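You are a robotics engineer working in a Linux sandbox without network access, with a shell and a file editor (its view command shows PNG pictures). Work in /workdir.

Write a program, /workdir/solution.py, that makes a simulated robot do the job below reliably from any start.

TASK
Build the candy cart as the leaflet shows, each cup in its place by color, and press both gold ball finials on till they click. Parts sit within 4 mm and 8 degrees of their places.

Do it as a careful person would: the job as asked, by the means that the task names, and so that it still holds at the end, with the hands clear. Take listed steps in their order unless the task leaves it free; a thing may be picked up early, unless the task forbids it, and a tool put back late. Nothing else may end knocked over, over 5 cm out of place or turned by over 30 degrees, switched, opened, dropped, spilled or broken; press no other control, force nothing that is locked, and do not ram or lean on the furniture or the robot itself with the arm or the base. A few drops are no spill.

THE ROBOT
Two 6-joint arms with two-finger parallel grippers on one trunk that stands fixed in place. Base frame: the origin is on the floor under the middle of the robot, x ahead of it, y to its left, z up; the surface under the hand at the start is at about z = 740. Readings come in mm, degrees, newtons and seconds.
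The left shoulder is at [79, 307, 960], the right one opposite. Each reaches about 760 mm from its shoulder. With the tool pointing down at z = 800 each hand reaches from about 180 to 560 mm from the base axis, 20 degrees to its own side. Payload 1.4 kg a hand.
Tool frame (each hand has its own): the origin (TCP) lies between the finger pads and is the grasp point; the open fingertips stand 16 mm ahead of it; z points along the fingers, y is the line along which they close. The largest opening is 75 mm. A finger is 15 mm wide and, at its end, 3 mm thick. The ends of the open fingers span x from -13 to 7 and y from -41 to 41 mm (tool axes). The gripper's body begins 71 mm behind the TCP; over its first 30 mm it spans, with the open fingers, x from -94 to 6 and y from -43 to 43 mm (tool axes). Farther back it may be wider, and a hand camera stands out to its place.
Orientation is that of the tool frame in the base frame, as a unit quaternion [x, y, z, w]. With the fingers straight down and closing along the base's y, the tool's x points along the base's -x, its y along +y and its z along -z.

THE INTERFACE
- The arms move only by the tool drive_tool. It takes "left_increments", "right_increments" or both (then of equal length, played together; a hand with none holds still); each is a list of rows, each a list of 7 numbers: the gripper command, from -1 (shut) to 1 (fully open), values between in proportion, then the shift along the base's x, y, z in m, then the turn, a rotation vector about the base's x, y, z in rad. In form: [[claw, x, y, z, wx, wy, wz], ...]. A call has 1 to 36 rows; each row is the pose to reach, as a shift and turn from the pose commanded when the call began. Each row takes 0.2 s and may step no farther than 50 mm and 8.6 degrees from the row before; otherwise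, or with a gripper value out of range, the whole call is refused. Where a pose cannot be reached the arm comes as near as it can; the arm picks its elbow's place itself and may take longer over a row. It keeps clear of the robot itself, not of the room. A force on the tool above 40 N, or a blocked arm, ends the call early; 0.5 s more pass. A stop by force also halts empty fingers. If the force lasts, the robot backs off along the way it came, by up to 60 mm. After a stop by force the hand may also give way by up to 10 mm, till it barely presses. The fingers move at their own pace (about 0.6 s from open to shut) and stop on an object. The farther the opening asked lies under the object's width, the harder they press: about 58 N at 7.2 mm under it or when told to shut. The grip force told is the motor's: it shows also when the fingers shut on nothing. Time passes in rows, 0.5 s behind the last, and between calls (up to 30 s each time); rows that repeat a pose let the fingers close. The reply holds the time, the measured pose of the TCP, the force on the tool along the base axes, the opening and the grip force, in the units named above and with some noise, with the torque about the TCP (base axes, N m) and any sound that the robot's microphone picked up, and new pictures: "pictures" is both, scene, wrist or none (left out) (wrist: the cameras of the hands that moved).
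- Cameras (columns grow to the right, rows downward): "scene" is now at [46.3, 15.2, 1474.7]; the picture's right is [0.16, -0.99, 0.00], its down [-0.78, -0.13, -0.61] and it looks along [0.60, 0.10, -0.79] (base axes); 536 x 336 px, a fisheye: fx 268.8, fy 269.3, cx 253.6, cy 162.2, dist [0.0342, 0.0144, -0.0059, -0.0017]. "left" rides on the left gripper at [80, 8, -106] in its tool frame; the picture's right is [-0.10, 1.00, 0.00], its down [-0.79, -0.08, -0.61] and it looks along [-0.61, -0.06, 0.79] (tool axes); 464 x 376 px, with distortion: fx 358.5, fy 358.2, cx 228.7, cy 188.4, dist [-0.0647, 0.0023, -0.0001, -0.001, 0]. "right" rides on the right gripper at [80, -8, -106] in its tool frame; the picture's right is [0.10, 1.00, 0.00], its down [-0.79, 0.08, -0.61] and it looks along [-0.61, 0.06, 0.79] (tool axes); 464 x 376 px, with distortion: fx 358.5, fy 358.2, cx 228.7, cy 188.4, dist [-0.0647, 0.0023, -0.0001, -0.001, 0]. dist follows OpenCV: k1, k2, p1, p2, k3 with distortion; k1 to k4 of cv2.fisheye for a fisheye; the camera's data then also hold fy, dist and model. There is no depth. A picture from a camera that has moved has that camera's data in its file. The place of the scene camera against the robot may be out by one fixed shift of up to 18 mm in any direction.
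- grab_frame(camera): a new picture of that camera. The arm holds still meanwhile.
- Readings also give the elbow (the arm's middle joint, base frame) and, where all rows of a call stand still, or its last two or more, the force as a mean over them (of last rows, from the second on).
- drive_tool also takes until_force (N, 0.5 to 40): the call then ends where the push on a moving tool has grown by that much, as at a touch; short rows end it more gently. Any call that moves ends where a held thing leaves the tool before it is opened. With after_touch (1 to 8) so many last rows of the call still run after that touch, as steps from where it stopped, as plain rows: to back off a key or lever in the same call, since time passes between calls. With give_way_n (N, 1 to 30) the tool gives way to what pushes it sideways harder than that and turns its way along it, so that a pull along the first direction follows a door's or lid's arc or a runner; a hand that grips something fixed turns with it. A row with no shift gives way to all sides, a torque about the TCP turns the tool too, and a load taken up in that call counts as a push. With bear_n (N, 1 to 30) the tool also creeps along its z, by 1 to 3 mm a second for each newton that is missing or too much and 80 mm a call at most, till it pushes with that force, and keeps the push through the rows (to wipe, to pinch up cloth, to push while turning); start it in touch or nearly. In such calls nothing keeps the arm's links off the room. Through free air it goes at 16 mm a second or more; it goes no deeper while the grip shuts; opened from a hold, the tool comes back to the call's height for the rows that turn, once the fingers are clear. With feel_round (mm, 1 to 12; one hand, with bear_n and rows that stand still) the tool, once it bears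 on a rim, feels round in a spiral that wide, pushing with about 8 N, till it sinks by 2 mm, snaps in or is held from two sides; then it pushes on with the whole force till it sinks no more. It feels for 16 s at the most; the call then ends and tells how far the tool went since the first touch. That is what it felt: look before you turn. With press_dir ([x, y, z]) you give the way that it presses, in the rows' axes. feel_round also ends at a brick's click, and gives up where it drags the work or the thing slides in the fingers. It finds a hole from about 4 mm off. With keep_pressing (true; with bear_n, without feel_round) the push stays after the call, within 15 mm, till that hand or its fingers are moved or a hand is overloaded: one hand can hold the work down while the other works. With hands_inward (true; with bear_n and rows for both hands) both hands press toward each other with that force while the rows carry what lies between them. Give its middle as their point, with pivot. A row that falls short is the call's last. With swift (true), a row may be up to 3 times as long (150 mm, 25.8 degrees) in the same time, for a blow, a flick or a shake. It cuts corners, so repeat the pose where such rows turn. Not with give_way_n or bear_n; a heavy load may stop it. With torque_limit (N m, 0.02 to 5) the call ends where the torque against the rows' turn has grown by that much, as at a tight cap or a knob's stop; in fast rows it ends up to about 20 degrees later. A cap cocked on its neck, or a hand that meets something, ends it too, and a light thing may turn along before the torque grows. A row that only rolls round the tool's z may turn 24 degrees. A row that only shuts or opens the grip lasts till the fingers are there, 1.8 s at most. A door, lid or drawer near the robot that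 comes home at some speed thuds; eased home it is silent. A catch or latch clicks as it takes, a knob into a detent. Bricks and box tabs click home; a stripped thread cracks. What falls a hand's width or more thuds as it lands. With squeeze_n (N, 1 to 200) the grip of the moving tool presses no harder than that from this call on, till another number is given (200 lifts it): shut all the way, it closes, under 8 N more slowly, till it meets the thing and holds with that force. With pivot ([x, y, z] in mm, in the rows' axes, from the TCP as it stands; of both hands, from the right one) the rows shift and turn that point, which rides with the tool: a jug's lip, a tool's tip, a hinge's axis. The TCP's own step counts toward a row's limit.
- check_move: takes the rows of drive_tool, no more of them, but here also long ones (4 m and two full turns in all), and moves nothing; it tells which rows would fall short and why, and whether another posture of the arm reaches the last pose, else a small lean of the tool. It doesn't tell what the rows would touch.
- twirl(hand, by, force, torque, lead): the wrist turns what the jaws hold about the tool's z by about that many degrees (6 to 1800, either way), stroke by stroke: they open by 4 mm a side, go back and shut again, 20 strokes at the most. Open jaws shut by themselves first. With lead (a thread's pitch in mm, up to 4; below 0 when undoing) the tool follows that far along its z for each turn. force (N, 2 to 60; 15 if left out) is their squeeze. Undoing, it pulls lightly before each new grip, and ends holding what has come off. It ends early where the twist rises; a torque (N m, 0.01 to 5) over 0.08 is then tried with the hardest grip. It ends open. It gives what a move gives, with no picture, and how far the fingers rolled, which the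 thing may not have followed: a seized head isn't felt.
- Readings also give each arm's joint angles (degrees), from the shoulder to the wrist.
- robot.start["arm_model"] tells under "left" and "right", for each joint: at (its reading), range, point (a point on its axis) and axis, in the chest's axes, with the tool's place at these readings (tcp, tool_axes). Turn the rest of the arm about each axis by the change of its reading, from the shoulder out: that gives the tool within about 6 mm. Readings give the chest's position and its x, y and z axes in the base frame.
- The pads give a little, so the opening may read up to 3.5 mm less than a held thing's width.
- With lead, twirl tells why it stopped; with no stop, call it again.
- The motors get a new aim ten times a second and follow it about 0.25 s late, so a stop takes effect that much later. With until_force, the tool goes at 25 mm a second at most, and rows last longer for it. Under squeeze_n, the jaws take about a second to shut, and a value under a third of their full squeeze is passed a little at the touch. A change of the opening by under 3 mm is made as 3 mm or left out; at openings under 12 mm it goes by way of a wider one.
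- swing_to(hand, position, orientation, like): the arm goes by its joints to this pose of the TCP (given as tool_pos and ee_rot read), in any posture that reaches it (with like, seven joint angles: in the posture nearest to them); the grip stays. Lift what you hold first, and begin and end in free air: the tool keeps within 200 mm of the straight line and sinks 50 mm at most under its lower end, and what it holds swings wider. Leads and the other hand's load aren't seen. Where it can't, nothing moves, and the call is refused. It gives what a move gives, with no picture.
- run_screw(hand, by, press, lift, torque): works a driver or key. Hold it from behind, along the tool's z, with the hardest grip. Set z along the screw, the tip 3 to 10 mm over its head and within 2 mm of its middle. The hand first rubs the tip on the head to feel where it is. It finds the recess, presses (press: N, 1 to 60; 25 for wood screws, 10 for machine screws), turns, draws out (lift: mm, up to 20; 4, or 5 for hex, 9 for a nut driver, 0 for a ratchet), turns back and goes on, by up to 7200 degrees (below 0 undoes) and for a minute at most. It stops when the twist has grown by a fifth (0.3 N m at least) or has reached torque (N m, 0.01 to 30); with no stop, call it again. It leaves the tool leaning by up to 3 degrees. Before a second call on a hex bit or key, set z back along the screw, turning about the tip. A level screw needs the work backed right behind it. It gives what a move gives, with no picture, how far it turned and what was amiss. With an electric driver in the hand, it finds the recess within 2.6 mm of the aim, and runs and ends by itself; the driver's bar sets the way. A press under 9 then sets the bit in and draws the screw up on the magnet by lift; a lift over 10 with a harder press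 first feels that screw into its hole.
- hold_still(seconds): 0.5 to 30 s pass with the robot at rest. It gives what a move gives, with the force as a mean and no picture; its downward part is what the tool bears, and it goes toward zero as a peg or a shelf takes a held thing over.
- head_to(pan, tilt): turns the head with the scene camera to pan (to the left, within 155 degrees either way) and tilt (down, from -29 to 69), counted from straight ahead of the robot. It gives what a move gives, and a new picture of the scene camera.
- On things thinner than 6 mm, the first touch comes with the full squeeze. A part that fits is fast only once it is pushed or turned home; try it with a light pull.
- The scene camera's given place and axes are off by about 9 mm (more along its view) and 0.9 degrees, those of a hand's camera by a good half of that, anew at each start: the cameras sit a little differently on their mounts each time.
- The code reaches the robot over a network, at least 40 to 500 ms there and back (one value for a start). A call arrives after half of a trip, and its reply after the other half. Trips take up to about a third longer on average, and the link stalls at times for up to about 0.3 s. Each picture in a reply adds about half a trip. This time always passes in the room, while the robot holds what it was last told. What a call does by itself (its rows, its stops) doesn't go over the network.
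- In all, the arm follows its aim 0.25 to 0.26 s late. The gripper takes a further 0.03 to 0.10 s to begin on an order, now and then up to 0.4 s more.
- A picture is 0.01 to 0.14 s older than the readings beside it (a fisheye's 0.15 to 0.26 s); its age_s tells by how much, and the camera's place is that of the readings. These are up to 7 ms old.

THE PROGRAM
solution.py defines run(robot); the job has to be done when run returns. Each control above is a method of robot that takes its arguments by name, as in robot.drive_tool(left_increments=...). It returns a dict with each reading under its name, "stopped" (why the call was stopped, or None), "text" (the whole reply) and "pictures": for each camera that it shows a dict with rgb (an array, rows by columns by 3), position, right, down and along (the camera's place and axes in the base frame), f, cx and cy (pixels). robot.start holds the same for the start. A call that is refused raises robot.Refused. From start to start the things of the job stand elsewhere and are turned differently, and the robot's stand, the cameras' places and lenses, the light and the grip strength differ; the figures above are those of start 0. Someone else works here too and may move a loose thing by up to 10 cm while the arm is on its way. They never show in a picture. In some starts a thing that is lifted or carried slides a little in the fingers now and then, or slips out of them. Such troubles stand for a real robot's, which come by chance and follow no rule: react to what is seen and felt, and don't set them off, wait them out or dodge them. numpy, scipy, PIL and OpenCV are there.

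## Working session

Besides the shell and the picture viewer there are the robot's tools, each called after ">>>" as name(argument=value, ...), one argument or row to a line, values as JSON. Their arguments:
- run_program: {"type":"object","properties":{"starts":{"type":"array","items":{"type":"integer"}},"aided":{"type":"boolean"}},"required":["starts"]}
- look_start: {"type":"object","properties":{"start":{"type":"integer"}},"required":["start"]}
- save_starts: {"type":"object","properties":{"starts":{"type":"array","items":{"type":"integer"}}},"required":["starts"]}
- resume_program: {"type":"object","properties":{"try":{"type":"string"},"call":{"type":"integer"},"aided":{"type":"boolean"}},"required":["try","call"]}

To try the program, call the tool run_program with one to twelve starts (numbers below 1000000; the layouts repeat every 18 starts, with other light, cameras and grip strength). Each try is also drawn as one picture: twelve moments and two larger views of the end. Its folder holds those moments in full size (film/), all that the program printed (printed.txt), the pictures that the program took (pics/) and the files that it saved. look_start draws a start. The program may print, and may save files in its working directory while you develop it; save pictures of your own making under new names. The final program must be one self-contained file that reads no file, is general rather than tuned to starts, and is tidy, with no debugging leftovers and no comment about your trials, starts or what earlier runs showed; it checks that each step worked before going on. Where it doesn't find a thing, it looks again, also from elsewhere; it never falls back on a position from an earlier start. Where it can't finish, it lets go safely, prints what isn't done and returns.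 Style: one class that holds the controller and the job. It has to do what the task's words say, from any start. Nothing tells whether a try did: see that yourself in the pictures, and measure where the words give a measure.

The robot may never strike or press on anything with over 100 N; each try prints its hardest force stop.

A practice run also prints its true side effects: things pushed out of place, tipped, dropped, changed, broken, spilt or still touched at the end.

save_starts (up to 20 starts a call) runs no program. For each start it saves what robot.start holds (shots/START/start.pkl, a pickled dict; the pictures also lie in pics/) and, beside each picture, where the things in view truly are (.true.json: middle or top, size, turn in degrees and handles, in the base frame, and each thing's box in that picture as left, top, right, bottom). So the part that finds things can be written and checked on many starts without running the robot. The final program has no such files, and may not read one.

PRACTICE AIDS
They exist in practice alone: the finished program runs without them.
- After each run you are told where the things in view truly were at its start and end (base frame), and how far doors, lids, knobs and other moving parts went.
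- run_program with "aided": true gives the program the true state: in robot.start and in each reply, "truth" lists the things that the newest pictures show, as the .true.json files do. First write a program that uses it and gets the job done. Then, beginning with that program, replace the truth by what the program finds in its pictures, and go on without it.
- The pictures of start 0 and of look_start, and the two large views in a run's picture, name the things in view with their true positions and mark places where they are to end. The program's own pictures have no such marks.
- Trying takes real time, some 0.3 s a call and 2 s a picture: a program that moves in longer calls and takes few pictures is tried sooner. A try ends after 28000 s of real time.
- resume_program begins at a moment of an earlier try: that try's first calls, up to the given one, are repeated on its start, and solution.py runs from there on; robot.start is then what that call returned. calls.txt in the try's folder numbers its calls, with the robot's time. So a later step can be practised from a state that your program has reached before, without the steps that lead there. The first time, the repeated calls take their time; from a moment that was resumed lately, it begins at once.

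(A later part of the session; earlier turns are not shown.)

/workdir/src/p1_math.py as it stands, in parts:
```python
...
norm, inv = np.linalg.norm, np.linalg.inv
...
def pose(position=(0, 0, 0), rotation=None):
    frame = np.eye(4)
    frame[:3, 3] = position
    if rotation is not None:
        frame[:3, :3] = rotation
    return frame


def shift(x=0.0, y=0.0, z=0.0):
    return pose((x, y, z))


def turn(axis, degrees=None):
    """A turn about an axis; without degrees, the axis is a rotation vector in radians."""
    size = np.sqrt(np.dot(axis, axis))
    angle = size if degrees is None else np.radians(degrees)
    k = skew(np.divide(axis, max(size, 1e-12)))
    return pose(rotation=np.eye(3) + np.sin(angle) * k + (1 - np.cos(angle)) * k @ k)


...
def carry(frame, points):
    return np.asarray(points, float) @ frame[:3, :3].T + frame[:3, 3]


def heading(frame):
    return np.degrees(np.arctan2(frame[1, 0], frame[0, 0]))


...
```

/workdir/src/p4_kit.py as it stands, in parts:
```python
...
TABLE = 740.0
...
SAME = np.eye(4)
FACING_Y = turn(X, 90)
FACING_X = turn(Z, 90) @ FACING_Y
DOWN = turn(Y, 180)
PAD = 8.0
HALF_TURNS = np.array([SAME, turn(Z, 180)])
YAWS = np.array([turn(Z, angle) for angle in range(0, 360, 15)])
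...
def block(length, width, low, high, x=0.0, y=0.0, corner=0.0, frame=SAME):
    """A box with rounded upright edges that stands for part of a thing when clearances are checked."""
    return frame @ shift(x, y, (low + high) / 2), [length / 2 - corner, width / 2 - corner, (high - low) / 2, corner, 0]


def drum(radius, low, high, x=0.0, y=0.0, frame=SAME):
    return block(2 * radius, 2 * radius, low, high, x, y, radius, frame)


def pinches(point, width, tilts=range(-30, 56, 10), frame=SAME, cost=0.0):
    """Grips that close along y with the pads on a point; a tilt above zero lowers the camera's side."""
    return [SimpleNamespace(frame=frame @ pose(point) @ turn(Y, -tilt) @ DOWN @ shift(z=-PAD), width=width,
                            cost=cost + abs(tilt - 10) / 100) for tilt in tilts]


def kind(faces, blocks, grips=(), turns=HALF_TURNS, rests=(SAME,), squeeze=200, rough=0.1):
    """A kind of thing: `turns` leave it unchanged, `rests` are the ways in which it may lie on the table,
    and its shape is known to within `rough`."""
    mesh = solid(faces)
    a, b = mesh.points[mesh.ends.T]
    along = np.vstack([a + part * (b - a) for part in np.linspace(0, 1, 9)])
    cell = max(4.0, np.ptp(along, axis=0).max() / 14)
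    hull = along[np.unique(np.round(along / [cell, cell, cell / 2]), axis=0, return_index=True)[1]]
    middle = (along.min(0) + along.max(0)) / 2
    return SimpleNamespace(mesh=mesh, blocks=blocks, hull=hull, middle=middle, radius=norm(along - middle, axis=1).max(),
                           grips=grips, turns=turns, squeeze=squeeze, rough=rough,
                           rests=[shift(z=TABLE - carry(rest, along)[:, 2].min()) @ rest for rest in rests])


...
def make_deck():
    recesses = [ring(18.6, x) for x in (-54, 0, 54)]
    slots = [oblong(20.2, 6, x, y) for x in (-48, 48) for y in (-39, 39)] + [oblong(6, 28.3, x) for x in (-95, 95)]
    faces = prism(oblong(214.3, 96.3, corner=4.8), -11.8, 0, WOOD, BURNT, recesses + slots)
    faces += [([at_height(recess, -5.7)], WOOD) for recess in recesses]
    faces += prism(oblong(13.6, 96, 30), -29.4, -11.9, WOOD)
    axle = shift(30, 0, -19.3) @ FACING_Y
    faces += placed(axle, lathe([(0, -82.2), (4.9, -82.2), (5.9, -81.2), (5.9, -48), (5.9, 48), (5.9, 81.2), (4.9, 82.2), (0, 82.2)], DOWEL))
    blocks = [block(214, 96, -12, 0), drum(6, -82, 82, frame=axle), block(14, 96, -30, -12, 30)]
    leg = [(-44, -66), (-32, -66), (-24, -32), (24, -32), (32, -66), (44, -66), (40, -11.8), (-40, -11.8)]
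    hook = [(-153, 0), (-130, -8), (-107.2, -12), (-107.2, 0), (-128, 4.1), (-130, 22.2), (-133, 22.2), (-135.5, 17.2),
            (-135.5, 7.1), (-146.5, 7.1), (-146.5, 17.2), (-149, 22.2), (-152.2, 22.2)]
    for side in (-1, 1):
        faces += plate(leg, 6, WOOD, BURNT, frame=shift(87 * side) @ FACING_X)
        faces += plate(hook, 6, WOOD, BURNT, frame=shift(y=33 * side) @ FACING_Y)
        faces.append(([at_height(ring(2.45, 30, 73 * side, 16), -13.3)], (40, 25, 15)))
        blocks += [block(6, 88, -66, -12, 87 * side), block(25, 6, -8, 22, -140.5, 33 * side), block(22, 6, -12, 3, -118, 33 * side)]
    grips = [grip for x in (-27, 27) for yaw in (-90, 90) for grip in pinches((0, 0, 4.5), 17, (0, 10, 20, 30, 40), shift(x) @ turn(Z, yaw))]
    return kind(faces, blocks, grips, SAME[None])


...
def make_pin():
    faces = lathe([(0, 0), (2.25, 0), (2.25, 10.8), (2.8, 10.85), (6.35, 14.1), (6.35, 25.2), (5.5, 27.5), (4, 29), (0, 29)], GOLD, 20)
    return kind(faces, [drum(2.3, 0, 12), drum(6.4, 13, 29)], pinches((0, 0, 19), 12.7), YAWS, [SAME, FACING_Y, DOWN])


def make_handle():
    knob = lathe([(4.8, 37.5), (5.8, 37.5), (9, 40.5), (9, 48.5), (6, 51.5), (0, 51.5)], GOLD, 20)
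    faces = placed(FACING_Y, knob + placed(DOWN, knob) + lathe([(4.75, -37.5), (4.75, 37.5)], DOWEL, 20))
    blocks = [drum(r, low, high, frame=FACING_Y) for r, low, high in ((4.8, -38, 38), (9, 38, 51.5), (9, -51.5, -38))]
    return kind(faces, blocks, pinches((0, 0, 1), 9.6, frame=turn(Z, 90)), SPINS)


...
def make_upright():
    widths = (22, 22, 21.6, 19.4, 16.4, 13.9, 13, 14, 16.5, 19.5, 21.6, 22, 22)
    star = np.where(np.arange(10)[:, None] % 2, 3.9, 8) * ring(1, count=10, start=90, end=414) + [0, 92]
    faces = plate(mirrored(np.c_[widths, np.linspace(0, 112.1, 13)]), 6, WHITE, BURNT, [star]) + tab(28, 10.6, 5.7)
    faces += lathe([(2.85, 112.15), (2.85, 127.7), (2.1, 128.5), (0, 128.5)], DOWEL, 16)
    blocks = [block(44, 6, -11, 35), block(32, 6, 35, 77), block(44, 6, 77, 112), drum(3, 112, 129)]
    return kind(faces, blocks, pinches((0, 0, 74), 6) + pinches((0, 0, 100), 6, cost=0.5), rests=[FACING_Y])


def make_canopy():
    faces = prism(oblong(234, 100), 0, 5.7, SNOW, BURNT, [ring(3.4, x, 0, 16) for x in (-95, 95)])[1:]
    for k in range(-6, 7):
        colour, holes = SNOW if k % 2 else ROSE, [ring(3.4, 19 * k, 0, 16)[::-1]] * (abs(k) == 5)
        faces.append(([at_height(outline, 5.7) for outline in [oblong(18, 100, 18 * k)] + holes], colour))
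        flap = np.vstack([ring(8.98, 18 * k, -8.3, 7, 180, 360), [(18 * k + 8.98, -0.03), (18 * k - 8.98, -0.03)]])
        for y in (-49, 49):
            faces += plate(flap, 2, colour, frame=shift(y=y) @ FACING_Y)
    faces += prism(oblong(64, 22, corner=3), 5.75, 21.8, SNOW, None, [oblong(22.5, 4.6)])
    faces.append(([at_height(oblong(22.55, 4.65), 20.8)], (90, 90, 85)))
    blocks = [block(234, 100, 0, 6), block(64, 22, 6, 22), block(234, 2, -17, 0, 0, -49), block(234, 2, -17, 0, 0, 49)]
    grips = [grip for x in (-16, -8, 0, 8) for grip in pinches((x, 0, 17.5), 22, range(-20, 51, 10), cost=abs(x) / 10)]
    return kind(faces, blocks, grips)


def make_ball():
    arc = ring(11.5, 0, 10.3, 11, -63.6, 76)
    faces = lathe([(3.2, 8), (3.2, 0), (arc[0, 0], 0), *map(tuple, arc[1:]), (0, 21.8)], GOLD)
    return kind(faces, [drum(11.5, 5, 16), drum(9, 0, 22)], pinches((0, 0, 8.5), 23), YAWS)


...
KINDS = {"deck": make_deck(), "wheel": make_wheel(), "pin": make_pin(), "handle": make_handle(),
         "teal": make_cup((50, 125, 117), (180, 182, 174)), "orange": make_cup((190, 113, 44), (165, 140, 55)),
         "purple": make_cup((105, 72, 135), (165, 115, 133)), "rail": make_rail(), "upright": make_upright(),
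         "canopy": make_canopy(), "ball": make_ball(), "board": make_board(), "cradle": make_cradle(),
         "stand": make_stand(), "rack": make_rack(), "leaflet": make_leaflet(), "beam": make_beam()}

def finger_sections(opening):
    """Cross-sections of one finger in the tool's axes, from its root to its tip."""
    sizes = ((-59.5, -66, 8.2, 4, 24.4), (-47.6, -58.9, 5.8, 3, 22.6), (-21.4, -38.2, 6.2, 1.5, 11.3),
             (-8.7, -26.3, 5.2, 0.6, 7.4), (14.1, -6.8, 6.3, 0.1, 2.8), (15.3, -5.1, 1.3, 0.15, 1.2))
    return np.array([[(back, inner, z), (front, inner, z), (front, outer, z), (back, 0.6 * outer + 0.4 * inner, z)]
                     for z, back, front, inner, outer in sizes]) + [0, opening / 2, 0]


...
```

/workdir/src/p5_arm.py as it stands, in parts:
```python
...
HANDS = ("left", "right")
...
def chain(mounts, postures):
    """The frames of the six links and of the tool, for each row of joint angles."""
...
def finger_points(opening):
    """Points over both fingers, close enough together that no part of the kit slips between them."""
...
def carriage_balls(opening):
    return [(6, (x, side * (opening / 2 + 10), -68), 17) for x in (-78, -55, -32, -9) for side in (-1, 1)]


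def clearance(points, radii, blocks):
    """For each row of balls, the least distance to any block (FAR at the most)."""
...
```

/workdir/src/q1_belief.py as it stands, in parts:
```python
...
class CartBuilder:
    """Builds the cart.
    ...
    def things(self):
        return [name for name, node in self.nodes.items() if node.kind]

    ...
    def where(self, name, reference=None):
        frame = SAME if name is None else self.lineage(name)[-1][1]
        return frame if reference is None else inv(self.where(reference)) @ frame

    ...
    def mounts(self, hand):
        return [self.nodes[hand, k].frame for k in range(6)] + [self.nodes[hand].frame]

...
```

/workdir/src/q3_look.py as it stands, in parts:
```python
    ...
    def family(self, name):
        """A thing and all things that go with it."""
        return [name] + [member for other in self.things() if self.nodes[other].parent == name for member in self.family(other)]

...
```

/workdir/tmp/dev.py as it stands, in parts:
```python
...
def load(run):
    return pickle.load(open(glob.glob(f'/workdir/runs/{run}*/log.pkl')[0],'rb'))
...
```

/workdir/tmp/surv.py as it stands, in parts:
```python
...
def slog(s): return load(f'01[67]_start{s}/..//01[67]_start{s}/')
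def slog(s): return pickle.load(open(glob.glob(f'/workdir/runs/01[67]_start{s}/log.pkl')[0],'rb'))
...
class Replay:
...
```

```bash
cd /workdir/tmp && python3 - <<'E'
p='/workdir/src/p4_kit.py'; s=open(p).read()
s=s.replace("""    blocks = [block(214, 96, -12, 0), drum(6, -82, 82, frame=axle), block(14, 96, -30, -12, 30)]
""","""    blocks = [block(214, 96, -12, -9), drum(6, -82, 82, frame=axle), block(14, 96, -30, -12, 30)]
""").replace("""block(22, 6, -12, 3, -118, 33 * side)]
    grips = [grip for x in (-27, 27) for yaw in (-90, 90) for grip in pinches((0, 0, 4.5), 17, (0, 10, 20, 30, 40), shift(x) @ turn(Z, yaw))]""","""block(22, 6, -12, 3, -118, 33 * side),
                   block(214, 29, -9, 0, 0, 33.5 * side), block(34, 38, -9, 0, 90 * side)]
    grips = [grip for x in (-27, 27) for yaw in (-90, 90) for grip in pinches((0, 0, 3.2), 17, range(0, 51, 10), shift(x) @ turn(Z, yaw))]""")
s=s.replace("pinches((0, 0, 19), 12.7)","pinches((1, 0, 20.5), 12.7)")
s=s.replace("""    return kind(faces, blocks, pinches((0, 0, 74), 6) + pinches((0, 0, 100), 6, cost=0.5), rests=[FACING_Y])""",
"""    grips = pinches((0, 0, 74), 6) + pinches((0, 0, 100), 6, cost=0.2) + pinches((0, 0, 104), 44, frame=ACROSS, cost=0.2)
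    return kind(faces, blocks, grips, rests=[FACING_Y])""")
s=s.replace("""cost=abs(x) / 10)]
""","""cost=abs(x) / 10)]
    grips += pinches((0, 0, 16), 64, range(-20, 51, 10), ACROSS, 0.5)
""").replace("pinches((x, 0, 17.5), 22","pinches((x, 0, 16.5), 22")
s=s.replace("DOWN = turn(Y, 180)\n","ACROSS = turn(Z, 90)\nDOWN = turn(Y, 180)\n").replace("FACING_X = turn(Z, 90) @ FACING_Y\nACROSS = turn(Z, 90)\n","ACROSS = turn(Z, 90)\nFACING_X = ACROSS @ FACING_Y\n").replace("9.6, frame=turn(Z, 90))","9.6, frame=ACROSS)")
s=s.replace("""    middle = (along.min(0) + along.max(0)) / 2
""","""    middle = (along.min(0) + along.max(0)) / 2
    for grip in grips:
        x, y, z = carry(inv(grip.frame), along).T
        grip.depth = 15 - z[(x < 8) & (x > -25) & (np.abs(y) < grip.width / 2 + 8)].min()
""")
s=s.replace('''

def finger_sections''','''

def seat(part, frame, depth, way=Z, base="deck"):
    """Where a part belongs on its base; it goes in against `way`, for `depth` mm."""
    return SimpleNamespace(part=part, frame=frame, depth=depth, way=way, base=base)


LEAFLET = [*(seat("wheel", shift(30, 57 * side, -19.3), 33, side * Y) for side in (-1, 1)),
           *(seat("pin", shift(30, 73 * side, -24.4), 11) for side in (-1, 1)),
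           seat("handle", shift(-141, 0, 11.9), 15),
           *(seat(cup, shift(x, 0, -5.7), 6) for cup, x in (("teal", -54), ("orange", 0), ("purple", 54))),
           *(seat("rail", shift(y=39 * side), 11) for side in (-1, 1)),
           *(seat("upright", shift(95 * side) @ ACROSS, 11) for side in (-1, 1)),
           seat("canopy", shift(z=112.1), 17),
           *(seat("ball", shift(95 * side, 0, 5.7), 11, base="canopy") for side in (-1, 1)),
           seat("board", shift(z=21.8), 10, base="canopy")]
PACKED = {**{f"wheel {k + 1}": ("rack", shift(0, y, 33) @ ACROSS) for k, y in enumerate((-52, 52))},
          **{f"rail {k + 1}": ("rack", shift(x) @ ACROSS) for k, x in enumerate((60, 120))},
          **{f"upright {k + 1}": ("rack", shift(185, y) @ ACROSS) for k, y in enumerate((-45, 45))},
          "board": ("stand", SAME), "handle": ("cradle", shift(z=21))}


def finger_sections''')
open(p,'w').write(s)
E
cat > ../src/q4_plan.py <<'E'
    # ------------------------------------------------------------ planning

    def outline(self, hand, postures, opening, fingers=True):
        """Balls that enclose an arm at these postures: their places and their radii."""
        links, places, radii = map(np.array, zip(*self.arms[hand].balls, *carriage_balls(opening)))
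        if fingers:
            points = finger_points(opening)
            links, places, radii = np.r_[links, [6] * len(points)], np.vstack([places, points]), np.r_[radii, np.zeros(len(points))]
        frames = chain(self.mounts(hand), postures)
        return np.concatenate([carry_all(frames[:, k], places[links == k]) for k in np.unique(links)], 1), radii

    def layout(self):
        """The frames of all things that no hand holds."""
        held = [member for hand in HANDS for member in self.family(hand)]
        return {name: self.where(name) for name in self.things() if name not in held}

    def blocks(self, layout):
        return [(frame @ place, size) for name, frame in layout.items() for place, size in self.nodes[name].kind.blocks]

    def options(self, hand, name, frame, out, layout, play):
        """The cost of each grip at each turn of a thing at a frame, where it is to be taken or left.

        It moves by `out` to come free, and the fingers open by `play`.
        """
        shape = self.nodes[name].kind
        others = [FLOOR] + self.blocks({other: place for other, place in layout.items() if other != name})
        tools = frame @ shape.turns[None] @ np.array([grip.frame for grip in shape.grips])[:, None]
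        backs = np.array([[shift(z=-part * (grip.depth + HOVER)) for part in (0, 0.3, 1)] for grip in shape.grips])
        lifts = np.array([pose(part * out) for part in (0.5, 1)])
        stations = np.concatenate([tools[:, :, None] @ backs[:, None], lifts @ tools[:, :, None]], 2)
        postures, room = self.postures(hand, stations)
        postures, room = postures.reshape(*stations.shape[:3], 6), room.reshape(stations.shape[:3]).min(2)
        costs = np.full(room.shape, np.inf)
        for width in {grip.width for grip in shape.grips} if layout else ():
            fit_for = (room > 1) & np.array([grip.width == width for grip in shape.grips])[:, None]
            if fit_for.any():
                points, radii = self.outline(hand, postures[fit_for].reshape(-1, 6), min(width + play, 75))
                free = clearance(points, radii, others).reshape(-1, 5).min(1)
                own = clearance(points, radii, self.blocks({name: frame})).reshape(-1, 5)[:, :3].min(1)
                costs[fit_for] = np.where((free > 1) & (own > 1), 4 / np.maximum(free, 1), np.inf)
        return (costs if layout else 0) + np.where(room > 1, 4 / np.maximum(room, 1), np.inf)

E
cat >> ../src/p5_arm.py <<'E'
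E
python3 - <<'E'
p='/workdir/src/p1_math.py'; s=open(p).read()
s=s.replace("def heading(","""def carry_all(frames, points):
    return points @ frames[:, :3, :3].transpose(0, 2, 1) + frames[:, None, :3, 3]


def heading(""")
open(p,'w').write(s)
p='/workdir/src/q1_belief.py'; s=open(p).read()
s=s.replace("AWAY = ","FLOOR = block(3000, 3000, TABLE - 100, TABLE)\nHOVER = 10.0\nAWAY = "); open(p,'w').write(s)
E
cat > ana.py <<'E'
from surv import *
def world(s):
    st,log=slog(s); b=CartBuilder(Replay(st,log)); b.nodes,b.cov,b.arms=pickle.load(open(f'w{s}.pkl','rb'))
    for n,x in b.nodes.items():
        if x.kind: x.kind=KINDS[n.split()[0]]
    return b
if __name__=='__main__':
  for s in range(18):
    b=world(s); L=b.layout(); out=[]; t=time.time()
    for n in L:
        k=b.nodes[n].kind
        if not k.grips: continue
        c={h:b.options(h,n,L[n],Z*(22 if k!=KINDS['deck'] else 40),L,14) for h in HANDS}
        cnt=[np.isfinite(c[h].min(1)).sum() for h in HANDS]; best=min(c[h].min() for h in HANDS)
        if best>1: out.append(f'{n}@{L[n][:2,3].round().astype(int)}:{cnt[0]}/{cnt[1]} {best:.1f}')
    print(s,round(time.time()-t,1),' '.join(out))
E
python3 ana.py
```

```text
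Traceback (most recent call last):
  File "/workdir/tmp/ana.py", line 13, in <module>
    c={h:b.options(h,n,L[n],Z*(22 if k!=KINDS['deck'] else 40),L,14) for h in HANDS}
                                     ^^^^^^^^^^^^^^^^
ValueError: operands could not be broadcast together with shapes (616,3) (572,3) 
```

```bash
cd /workdir/tmp && sed -i "s/22 if k!=KINDS\['deck'\]/22 if n!='deck'/" ana.py && python3 ana.py
```

```text
0 0.8 ball 1@[ 246 -349]:0/2 3.4 ball 2@[ 270 -411]:0/2 3.4 pin 1@[ 203 -125]:0/0 inf pin 2@[ 195 -232]:0/0 inf
1 0.8 ball 1@[ 263 -280]:0/2 3.4 ball 2@[ 389 -308]:0/2 3.4
2 0.6 ball 1@[ 438 -305]:0/2 3.4 ball 2@[ 381 -485]:0/2 3.4
3 0.7 ball 1@[ 313 -352]:0/2 3.4 ball 2@[ 363 -296]:0/2 3.4
4 0.7 ball 1@[ 293 -239]:0/2 3.4 ball 2@[ 309 -362]:0/2 3.4
5 0.7 ball 1@[ 302 -322]:0/2 3.4 ball 2@[ 302 -471]:0/2 3.4
6 0.7 canopy@[ 722 -284]:0/4 1.2 ball 1@[ 457 -262]:0/2 3.4 ball 2@[ 351 -251]:0/2 3.4
7 0.8 ball 1@[ 289 -194]:1/1 3.5 ball 2@[ 379 -353]:0/2 3.4
8 0.6 ball 1@[ 398 -299]:0/2 3.4 ball 2@[ 477 -178]:0/2 3.5 pin 1@[ 415 -162]:0/3 1.6
9 0.6 ball 1@[ 407 -402]:0/2 3.4 ball 2@[ 404 -464]:0/2 3.4
10 0.7 ball 1@[ 435 -397]:0/2 3.4 ball 2@[ 427 -327]:0/2 3.5
11 0.7 ball 1@[ 348 -391]:0/2 3.4 ball 2@[ 391 -207]:0/2 3.3
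12 0.6 ball 1@[ 394 -360]:0/2 3.4 ball 2@[ 399 -493]:0/2 3.4
13 0.8 ball 1@[ 263 -252]:0/2 3.5 ball 2@[ 347 -161]:1/2 3.4
14 0.7 ball 1@[ 328 -402]:0/2 3.4 ball 2@[ 318 -294]:0/2 3.4 pin 2@[ 308 -200]:0/0 inf
15 0.7 ball 1@[ 345 -332]:0/2 3.4 ball 2@[ 354 -189]:0/1 3.7
16 0.6 ball 1@[ 336 -250]:0/2 3.4 ball 2@[ 349 -434]:0/2 3.3 pin 2@[0 0]:0/0 inf
17 0.8 ball 1@[ 280 -335]:0/2 3.4 ball 2@[ 229 -388]:0/2 3.5
```

```bash
cd /workdir/tmp && sed -i 's/pinches((0, 0, 8.5), 23)/pinches((0, 0, 11), 23)/' ../src/p4_kit.py && cat > t.py <<'E'
from ana import *
b=world(0); L=b.layout(); k=KINDS['pin']
for n in ('pin 1','pin 2'):
  for h in HANDS:
    res=[]
    for tilt in range(-60,61,10):
        g=pinches((1,0,20.5),12.7,[tilt])[0]; T=L[n]@YAWS@g.frame; q,room=b.postures(h,T)
        for j in np.flatnonzero(room>0):
            p,r=b.outline(h,q[j],27); c={m:clearance(p,r,b.blocks({m:L[m]}))[0] for m in L if m!=n}; c['floor']=clearance(p,r,[FLOOR])[0]; m=min(c,key=c.get)
            res.append((round(min(c[m],room[j])),tilt,round(np.degrees(np.arctan2(T[j,1,0],T[j,0,0]))),m,round(c[m]),round(room[j])))
    print(n,h,sorted(res)[::-1][:6])
E
python3 t.py
```

```text
pin 1 left [(-1, -10, 165, 'stand', -1, 24), (-1, -10, -165, 'stand', -1, 37), (-1, -10, -180, 'stand', -1, 31), (-3, -20, 165, 'stand', -3, 9), (-4, -10, 150, 'stand', -4, 18), (-4, -10, -150, 'stand', -4, 22)]
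pin 1 right [(-1, -10, 165, 'stand', -1, 40), (-1, -10, -165, 'stand', -1, 47), (-1, -10, -180, 'stand', -1, 44), (-3, 40, -45, 'purple', -3, 9), (-3, -20, 165, 'stand', -3, 47), (-3, -20, 150, 'stand', -3, 40)]
pin 2 left [(-2, -10, -150, 'board', -2, 16), (-5, -20, -135, 'board', -5, 2), (-5, -20, -150, 'board', -5, 18), (-6, 0, -150, 'beam', -6, 11), (-6, -40, -135, 'stand', -6, 4), (-7, 50, 45, 'board', -7, 38)]
pin 2 right [(-2, -10, 150, 'board', -2, 25), (-2, -10, -150, 'board', -2, 31), (-2, -10, -165, 'board', -2, 31), (-3, -10, 135, 'board', -3, 21), (-3, -10, -135, 'board', -3, 31), (-4, -10, 180, 'board', -4, 30)]
```

```bash
cd /workdir/tmp && python3 - <<'E'
p='/workdir/src/p4_kit.py'; s=open(p).read()
s=s.replace("def pinches(point, width, tilts=range(-30, 56, 10), frame=SAME, cost=0.0):","def pinches(point, width, tilts=range(-30, 56, 10), frame=SAME, cost=0.0, pad=8.0):")
s=s.replace("shift(z=-PAD)","shift(z=-pad)").replace("PAD = 8.0\n","")
s=s.replace("""    return kind(faces, [drum(2.3, 0, 12), drum(6.4, 13, 29)], pinches((1, 0, 20.5), 12.7), YAWS, [SAME, FACING_Y, DOWN])""",
"""    grips = pinches((1, 0, 20.5), 12.7) + pinches((1, 0, 24), 12.7, (-15, -10, -5, 0, 5), cost=0.5)
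    grips += pinches((0, 0, 19.5), 12.7, (-55, -48, 55, 65), cost=1, pad=12)
    return kind(faces, [drum(2.3, 0, 12), drum(6.4, 13, 29)], grips, YAWS, [SAME, FACING_Y, DOWN])""")
open(p,'w').write(s)
p='/workdir/src/q1_belief.py'; s=open(p).read()
s=s.replace("TABLE - 100, TABLE)","TABLE - 100, TABLE - 1.5)"); open(p,'w').write(s)
E
python3 ana.py
cat > ana2.py <<'E'
from ana import *
b=world(1); b.nodes={**b.nodes}; 
for h in HANDS:
    for k in range(6): b.nodes[h,k].frame=b.arms[h].mounts[k]
H={'wheel':'left','rail':'left','upright':'left','handle':None}
def steps(D,full=True):
    L={'deck':D,'beam':SAME}; cnt={}; out=[]
    for st in LEAFLET:
        cnt[st.part]=cnt.get(st.part,0)+1; n=st.part if st.part in b.nodes else f'{st.part} {cnt[st.part]}'
        F=L[st.base]@st.frame; o=L[st.base][:3,:3]@st.way*(st.depth+10); L[n]=F; h=H.get(st.part,'right')
        c=np.array([g.cost for g in KINDS[st.part].grips])[:,None]
        out.append(min((b.options(hh,n,F,o,L if full else {},7)+c).min() for hh in ([h] if h else HANDS)))
    return out
if __name__=='__main__':
    xs=range(280,561,40); ys=range(-160,161,40); yaws=range(int(sys.argv[1]),360,30); R={}
    for x in xs:
        for y in ys:
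            for a in yaws:
                D=shift(x,y,806)@turn(Z,a); r=steps(D,False); R[x,y,a]=steps(D) if np.isfinite(r).all() else r
    pickle.dump(R,open(f'ana2_{sys.argv[1]}.pkl','wb'))
E
export OMP_NUM_THREADS=1 OPENBLAS_NUM_THREADS=1; time (python3 ana2.py 0 & python3 ana2.py 15; wait)
cat > t.py <<'E'
from dev import *
R={**pickle.load(open('ana2_0.pkl','rb')),**pickle.load(open('ana2_15.pkl','rb'))}
for x in range(560,279,-40):
    for y in range(160,-161,-40):
        ok=[a for a in range(0,360,15) if np.isfinite(R[x,y,a]).all()]
        if ok: print(x,y,ok)
A=np.array(list(R.values())); print({f'{s.part}{k}':round(float(f),2) for k,(s,f) in enumerate(zip(LEAFLET,np.isfinite(A).mean(0)))})
E
python3 t.py
```

```text
0 1.2 pin 1@[ 203 -125]:2/2 1.8 pin 2@[ 195 -232]:0/0 inf
1 1.0 
2 0.7 
3 0.9 
4 0.8 
5 0.9 
6 0.7 canopy@[ 722 -284]:0/4 1.2
7 0.9 ball 1@[ 289 -194]:2/3 1.3
8 0.7 pin 1@[ 415 -162]:0/8 1.6
9 0.7 
10 0.8 
11 0.9 
12 0.8 
13 0.9 
14 0.9 pin 2@[ 308 -200]:0/0 inf
15 0.9 
16 0.7 pin 2@[0 0]:0/0 inf
17 1.0 
520 0 [195]
480 40 [30, 210]
480 0 [195]
480 -40 [180, 195]
480 -80 [165]
440 120 [210]
440 80 [30, 45, 210, 225]
440 40 [30, 195, 210]
440 0 [15, 180, 195]
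440 -40 [15, 150, 165, 180, 195, 270, 285]
440 -80 [90, 150, 165, 180]
440 -120 [135, 150, 165]
400 120 [45, 60, 225, 240]
400 80 [30, 45, 60, 210, 225, 240, 255]
400 40 [30, 45, 180, 195, 210, 240, 255, 270]
400 0 [15, 30, 75, 150, 165, 180, 195, 210, 255, 270, 285]
400 -40 [0, 15, 75, 90, 105, 150, 165, 180, 195, 255, 270, 285, 330, 345]
400 -80 [0, 75, 90, 105, 150, 165, 180, 255, 270, 285, 330, 345]
400 -120 [75, 90, 105, 135, 150, 165, 180]
400 -160 [135, 150]
360 160 [255]
360 120 [60, 225, 240, 255]
360 80 [45, 60, 75, 195, 210, 225, 240, 255, 270]
360 40 [15, 30, 45, 60, 75, 165, 180, 195, 210, 225, 240, 255, 270, 285, 300]
360 0 [0, 15, 30, 60, 75, 90, 105, 165, 180, 195, 210, 225, 240, 255, 270, 285, 345]
360 -40 [0, 15, 60, 75, 90, 105, 150, 165, 180, 195, 240, 255, 270, 285, 330, 345]
360 -80 [0, 75, 90, 105, 150, 165, 180, 255, 270, 285, 330, 345]
360 -120 [0, 75, 90, 105, 135, 150, 165, 180, 270, 315, 330, 345]
360 -160 [75, 90, 105, 120, 135, 150]
320 160 [240, 255]
320 120 [60, 75, 210, 225, 240, 255, 270]
320 80 [30, 45, 60, 75, 165, 180, 195, 210, 225, 240, 255, 270, 285, 300]
320 40 [0, 15, 30, 45, 60, 75, 90, 105, 165, 180, 195, 210, 225, 240, 255, 270, 300, 345]
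320 0 [0, 15, 30, 45, 60, 75, 90, 105, 165, 180, 195, 210, 225, 240, 255, 270, 300, 345]
320 -40 [0, 15, 30, 60, 75, 90, 105, 150, 165, 180, 195, 225, 240, 255, 270, 300, 330, 345]
320 -80 [0, 15, 60, 75, 90, 150, 165, 180, 240, 255, 270, 300, 330, 345]
320 -120 [0, 60, 75, 90, 135, 150, 165, 240, 255, 270, 300, 315, 330]
320 -160 [75, 90, 135, 150, 300]
280 120 [60, 75, 195, 210, 225, 285]
280 80 [45, 60, 75, 180, 195, 210, 225, 285]
280 40 [45, 60, 75, 165, 180, 195, 210, 225, 285]
280 0 [45, 60, 75, 165, 180, 195, 210, 225]
280 -40 [45, 60, 75, 150, 165, 180, 195, 210, 225]
280 -80 [45, 60, 75, 150, 165, 180, 195, 225, 315]
280 -120 [60, 75, 150, 165, 315]
280 -160 [60, 75, 150, 315]
{'wheel0': 0.85, 'wheel1': 0.85, 'pin2': 0.9, 'pin3': 0.89, 'handle4': 0.98, 'teal5': 0.99, 'orange6': 1.0, 'purple7': 0.99, 'rail8': 0.9, 'rail9': 0.9, 'upright10': 0.93, 'upright11': 0.92, 'canopy12': 0.97, 'ball13': 0.94, 'ball14': 0.94, 'board15': 0.76}
real	5m2.541s
user	9m45.246s
sys	0m15.026s
```

```bash
cd /workdir/tmp && cat >> ../src/q4_plan.py <<'E'
    def ways(self, name, goal, out, layout, hands=HANDS):
        """The ways to bring a thing to a goal in one grip, the best first."""
        shape, ways = self.nodes[name].kind, []
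        for hand in hands:
            leave = self.options(hand, name, goal, out, layout, LOOSE)
            if np.isfinite(leave).any():
                take = self.options(hand, name, layout[name], LIFT * Z, layout, WIDE)
                for grip, takes, leaves in zip(shape.grips, take, leave):
                    taken, left = shape.turns[takes.argmin()], shape.turns[leaves.argmin()]
                    ways.append(SimpleNamespace(cost=grip.cost + takes.min() + leaves.min(), hand=hand, name=name, grip=grip,
                                                hold=taken @ grip.frame, turned=left @ inv(taken)))
        return sorted((way for way in ways if np.isfinite(way.cost)), key=lambda way: way.cost)

E
sed -i 's/^HOVER = 10.0/HOVER, LIFT, WIDE, LOOSE = 10.0, 24.0, 14.0, 7.0/' ../src/q1_belief.py
cat > ana3.py <<'E'
from ana import *
def order(b):
    cnt={}; out=[]
    for st in LEAFLET:
        cnt[st.part]=cnt.get(st.part,0)+1; out.append((st.part if st.part in b.nodes else f'{st.part} {cnt[st.part]}',st))
    return out
foot=np.vstack([KINDS['deck'].hull]+[carry(st.frame@pose(st.way*d),KINDS['wheel'].hull[::3]) for st in LEAFLET[:2] for d in (0,20,43)])
foot=foot[np.unique(np.round(foot/12),axis=0,return_index=True)[1]]
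for s in map(int,sys.argv[1:]):
    b=world(s); L0=b.layout(); t=time.time(); O=order(b)
    hands={n:[h for h in HANDS if np.isfinite(b.options(h,n,L0[n],Z*24,L0,14)).any()] for n,_ in O}
    O=[(n,st) for n,st in O if hands[n]]
    C=np.array([shift(x,y,806)@turn(Z,a) for x in range(270,560,20) for y in range(-160,200,20) for a in range(0,360,15)]+[L0['deck']])
    cl=clearance(carry_all(C,foot),0,b.blocks({n:f for n,f in L0.items() if n!='deck'})); C=C[cl>5]; n1=len(C)
    def goals(D):
        G={'deck':D}
        for n,st in O: G[n]=G[st.base]@st.frame
        return G
    rank=sorted(O,key=lambda o:len(KINDS[o[1].part].grips)*len(KINDS[o[1].part].turns)); ok=[]
    for D in C:
        G=goals(D); c=0
        for n,st in rank:
            c+=min(b.options(h,n,G[n],D[:3,:3]@st.way*(st.depth+10),{},7).min() for h in hands[n])
            if c==np.inf: break
        else: ok.append((c,D))
    ok.sort(key=lambda o:o[0]); good=[]; why={}
    for _,D in ok[:60]:
        G=goals(D); L=dict(L0); w=b.ways('deck',D,Z*24,L); L['deck']=D; cs=[w[0].cost if w else np.inf]; n='deck'
        for n,st in O if w else []:
            w=b.ways(n,G[n],D[:3,:3]@st.way*(st.depth+10),L,hands[n]); L[n]=G[n]; cs.append(w[0].cost if w else np.inf)
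            if not w: break
        if np.isfinite(cs).all(): good.append((round(sum(cs),1),round(max(cs),1),*D[:2,3].round(),round(heading(D))))
        else: why[n]=why.get(n,0)+1
    print(s,round(time.time()-t),'rack',L0['rack'][:2,3].round(),'free',n1,'ik',len(ok),'good',len(good),np.array(sorted(good)[:2]).tolist(),why,flush=True)
E
export OMP_NUM_THREADS=1 OPENBLAS_NUM_THREADS=1; python3 ana3.py 0 1 2 3 4 5 6 7 8 > o1.txt 2>&1 & python3 ana3.py 9 10 11 12 13 14 15 16 17 > o2.txt 2>&1; wait; cat o1.txt o2.txt
```

```text
Still running in the background as job /tmp/bash_jobs.1000/ed3b5d25fbae (pid 4139).
```

```bash
cd /workdir/tmp && cat o1.txt o2.txt
```

```text
0 200 rack [245. 305.] free 887 ik 882 good 60 [[20.9, 3.3, 390.0, -40.0, -60.0], [20.9, 3.3, 410.0, -20.0, -60.0]] {}
1 174 rack [296. 356.] free 1201 ik 973 good 17 [[23.2, 3.2, 430.0, 80.0, -45.0], [23.4, 3.2, 450.0, 80.0, -45.0]] {'pin 1': 25, 'pin 2': 14, 'ball 2': 2, 'upright 2': 1, 'handle': 1}
2 77 rack [396. 306.] free 753 ik 428 good 0 [] {'pin 1': 29, 'deck': 30, 'handle': 1}
9 104 rack [395. 305.] free 964 ik 629 good 0 [] {'pin 2': 40, 'deck': 14, 'pin 1': 6}
10 115 rack [346. 356.] free 1165 ik 601 good 0 [] {'pin 1': 56, 'deck': 4}
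11 119 rack [345. 355.] free 953 ik 754 good 0 [] {'pin 2': 36, 'pin 1': 23, 'deck': 1}
12 97 rack [396. 255.] free 963 ik 322 good 7 [[22.8, 3.1, 430.0, -60.0, 0.0], [23.6, 3.1, 430.0, -40.0, 15.0]] {'pin 2': 14, 'handle': 24, 'ball 1': 3, 'upright 2': 8, 'canopy': 2, 'purple': 1, 'pin 1': 1}
13 142 rack [296. 355.] free 868 ik 640 good 8 [[24.2, 3.2, 470.0, 120.0, -15.0], [24.6, 3.2, 490.0, 100.0, -15.0]] {'pin 2': 17, 'pin 1': 31, 'purple': 4}
```

```bash
kill -- -$(cat /tmp/bash_jobs.1000/ed3b5d25fbae/pid); cd /workdir/tmp && cat > t.py <<'E'
from ana import *
k=KINDS['pin']; tl=[round(np.degrees(np.arctan2(g.frame[0,2],-g.frame[2,2]))) for g in k.grips]; print(tl)
f=lambda c:''.join('#' if x<1 else '+' if x<2.5 else '-' if x<9 else '.' for x in c.min(1))
for s in (2,9,10,11,13,14,0):
    b=world(s); L=b.layout()
    for n in('pin 1','pin 2'): print(s,n,L[n][:2,3].round(),[f(b.options(h,n,L[n],Z*24,L,14)) for h in HANDS])
for x,y,a in ((400,0,-60),(400,0,0),(400,0,-90),(430,60,30),(400,0,180),(300,0,90)):
    D=shift(x,y,806)@turn(Z,a); L={'deck':D,'beam':SAME,'wheel 1':D@LEAFLET[0].frame,'wheel 2':D@LEAFLET[1].frame}
    for st in LEAFLET[2:4]: print((x,y,a),(D@st.frame)[:2,3].round(),[f(b.options(h,'pin 1',D@st.frame,Z*21,L,7)) for h in HANDS])
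E
python3 t.py
```

```text
[-30, -20, -10, 0, 10, 20, 30, 40, 50, -15, -10, -5, 0, 5, -55, -48, 55, 65]
2 pin 1 [490.   3.] ['##############....', '##############....']
2 pin 2 [539.  67.] ['###+.#######++....', '......###.........']
9 pin 1 [ 520. -215.] ['........#.........', '##############....']
9 pin 2 [ 635. -119.] ['..................', '......##+.........']
10 pin 1 [523.  10.] ['##+..######.......', '###..#######......']
10 pin 2 [317.   1.] ['##############....', '##############....']
11 pin 1 [ 406. -382.] ['..................', '##############....']
11 pin 2 [ 372. -305.] ['........#.........', '##############....']
13 pin 1 [ 250. -290.] ['......##..........', '########.#####....']
13 pin 2 [539.  -7.] ['.+#..######.......', '##+..######.......']
14 pin 1 [260. -66.] ['.#############....', '##############....']
14 pin 2 [ 308. -200.] ['..................', '..................']
0 pin 1 [ 203. -125.] ['..........++......', '..........++......']
0 pin 2 [ 195. -232.] ['..................', '..................']
(400, 0, -60) [352. -62.] ['##+++..++#####.#+.', '.......++.......#+']
(400, 0, -60) [478.  11.] ['...-+.....-+++...-', '....+.............']
(400, 0, 0) [430. -73.] ['....+.............', '++++...+++++++####']
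(400, 0, 0) [430.  73.] ['+++-...++++++++###', '..................']
(400, 0, -90) [327. -30.] ['+++-.....+++++...-', '+++-.....+++-....-']
(400, 0, -90) [473. -30.] ['..................', '....+........#....']
(430, 60, 30) [492.  12.] ['....+.............', '+++-.....++++.++##']
(430, 60, 30) [419. 138.] ['.......++.--..++##', '.................-']
(400, 0, 180) [370.  73.] ['+++-...+++++++++##', '...++......-+#....']
(400, 0, 180) [370. -73.] ['...++.....--+#....', '+++-...+++++++####']
(300, 0, 90) [373.  30.] ['.++++....+####....', '..+++....-++##....']
(300, 0, 90) [227.  30.] ['....-.......++....', '............++....']
```

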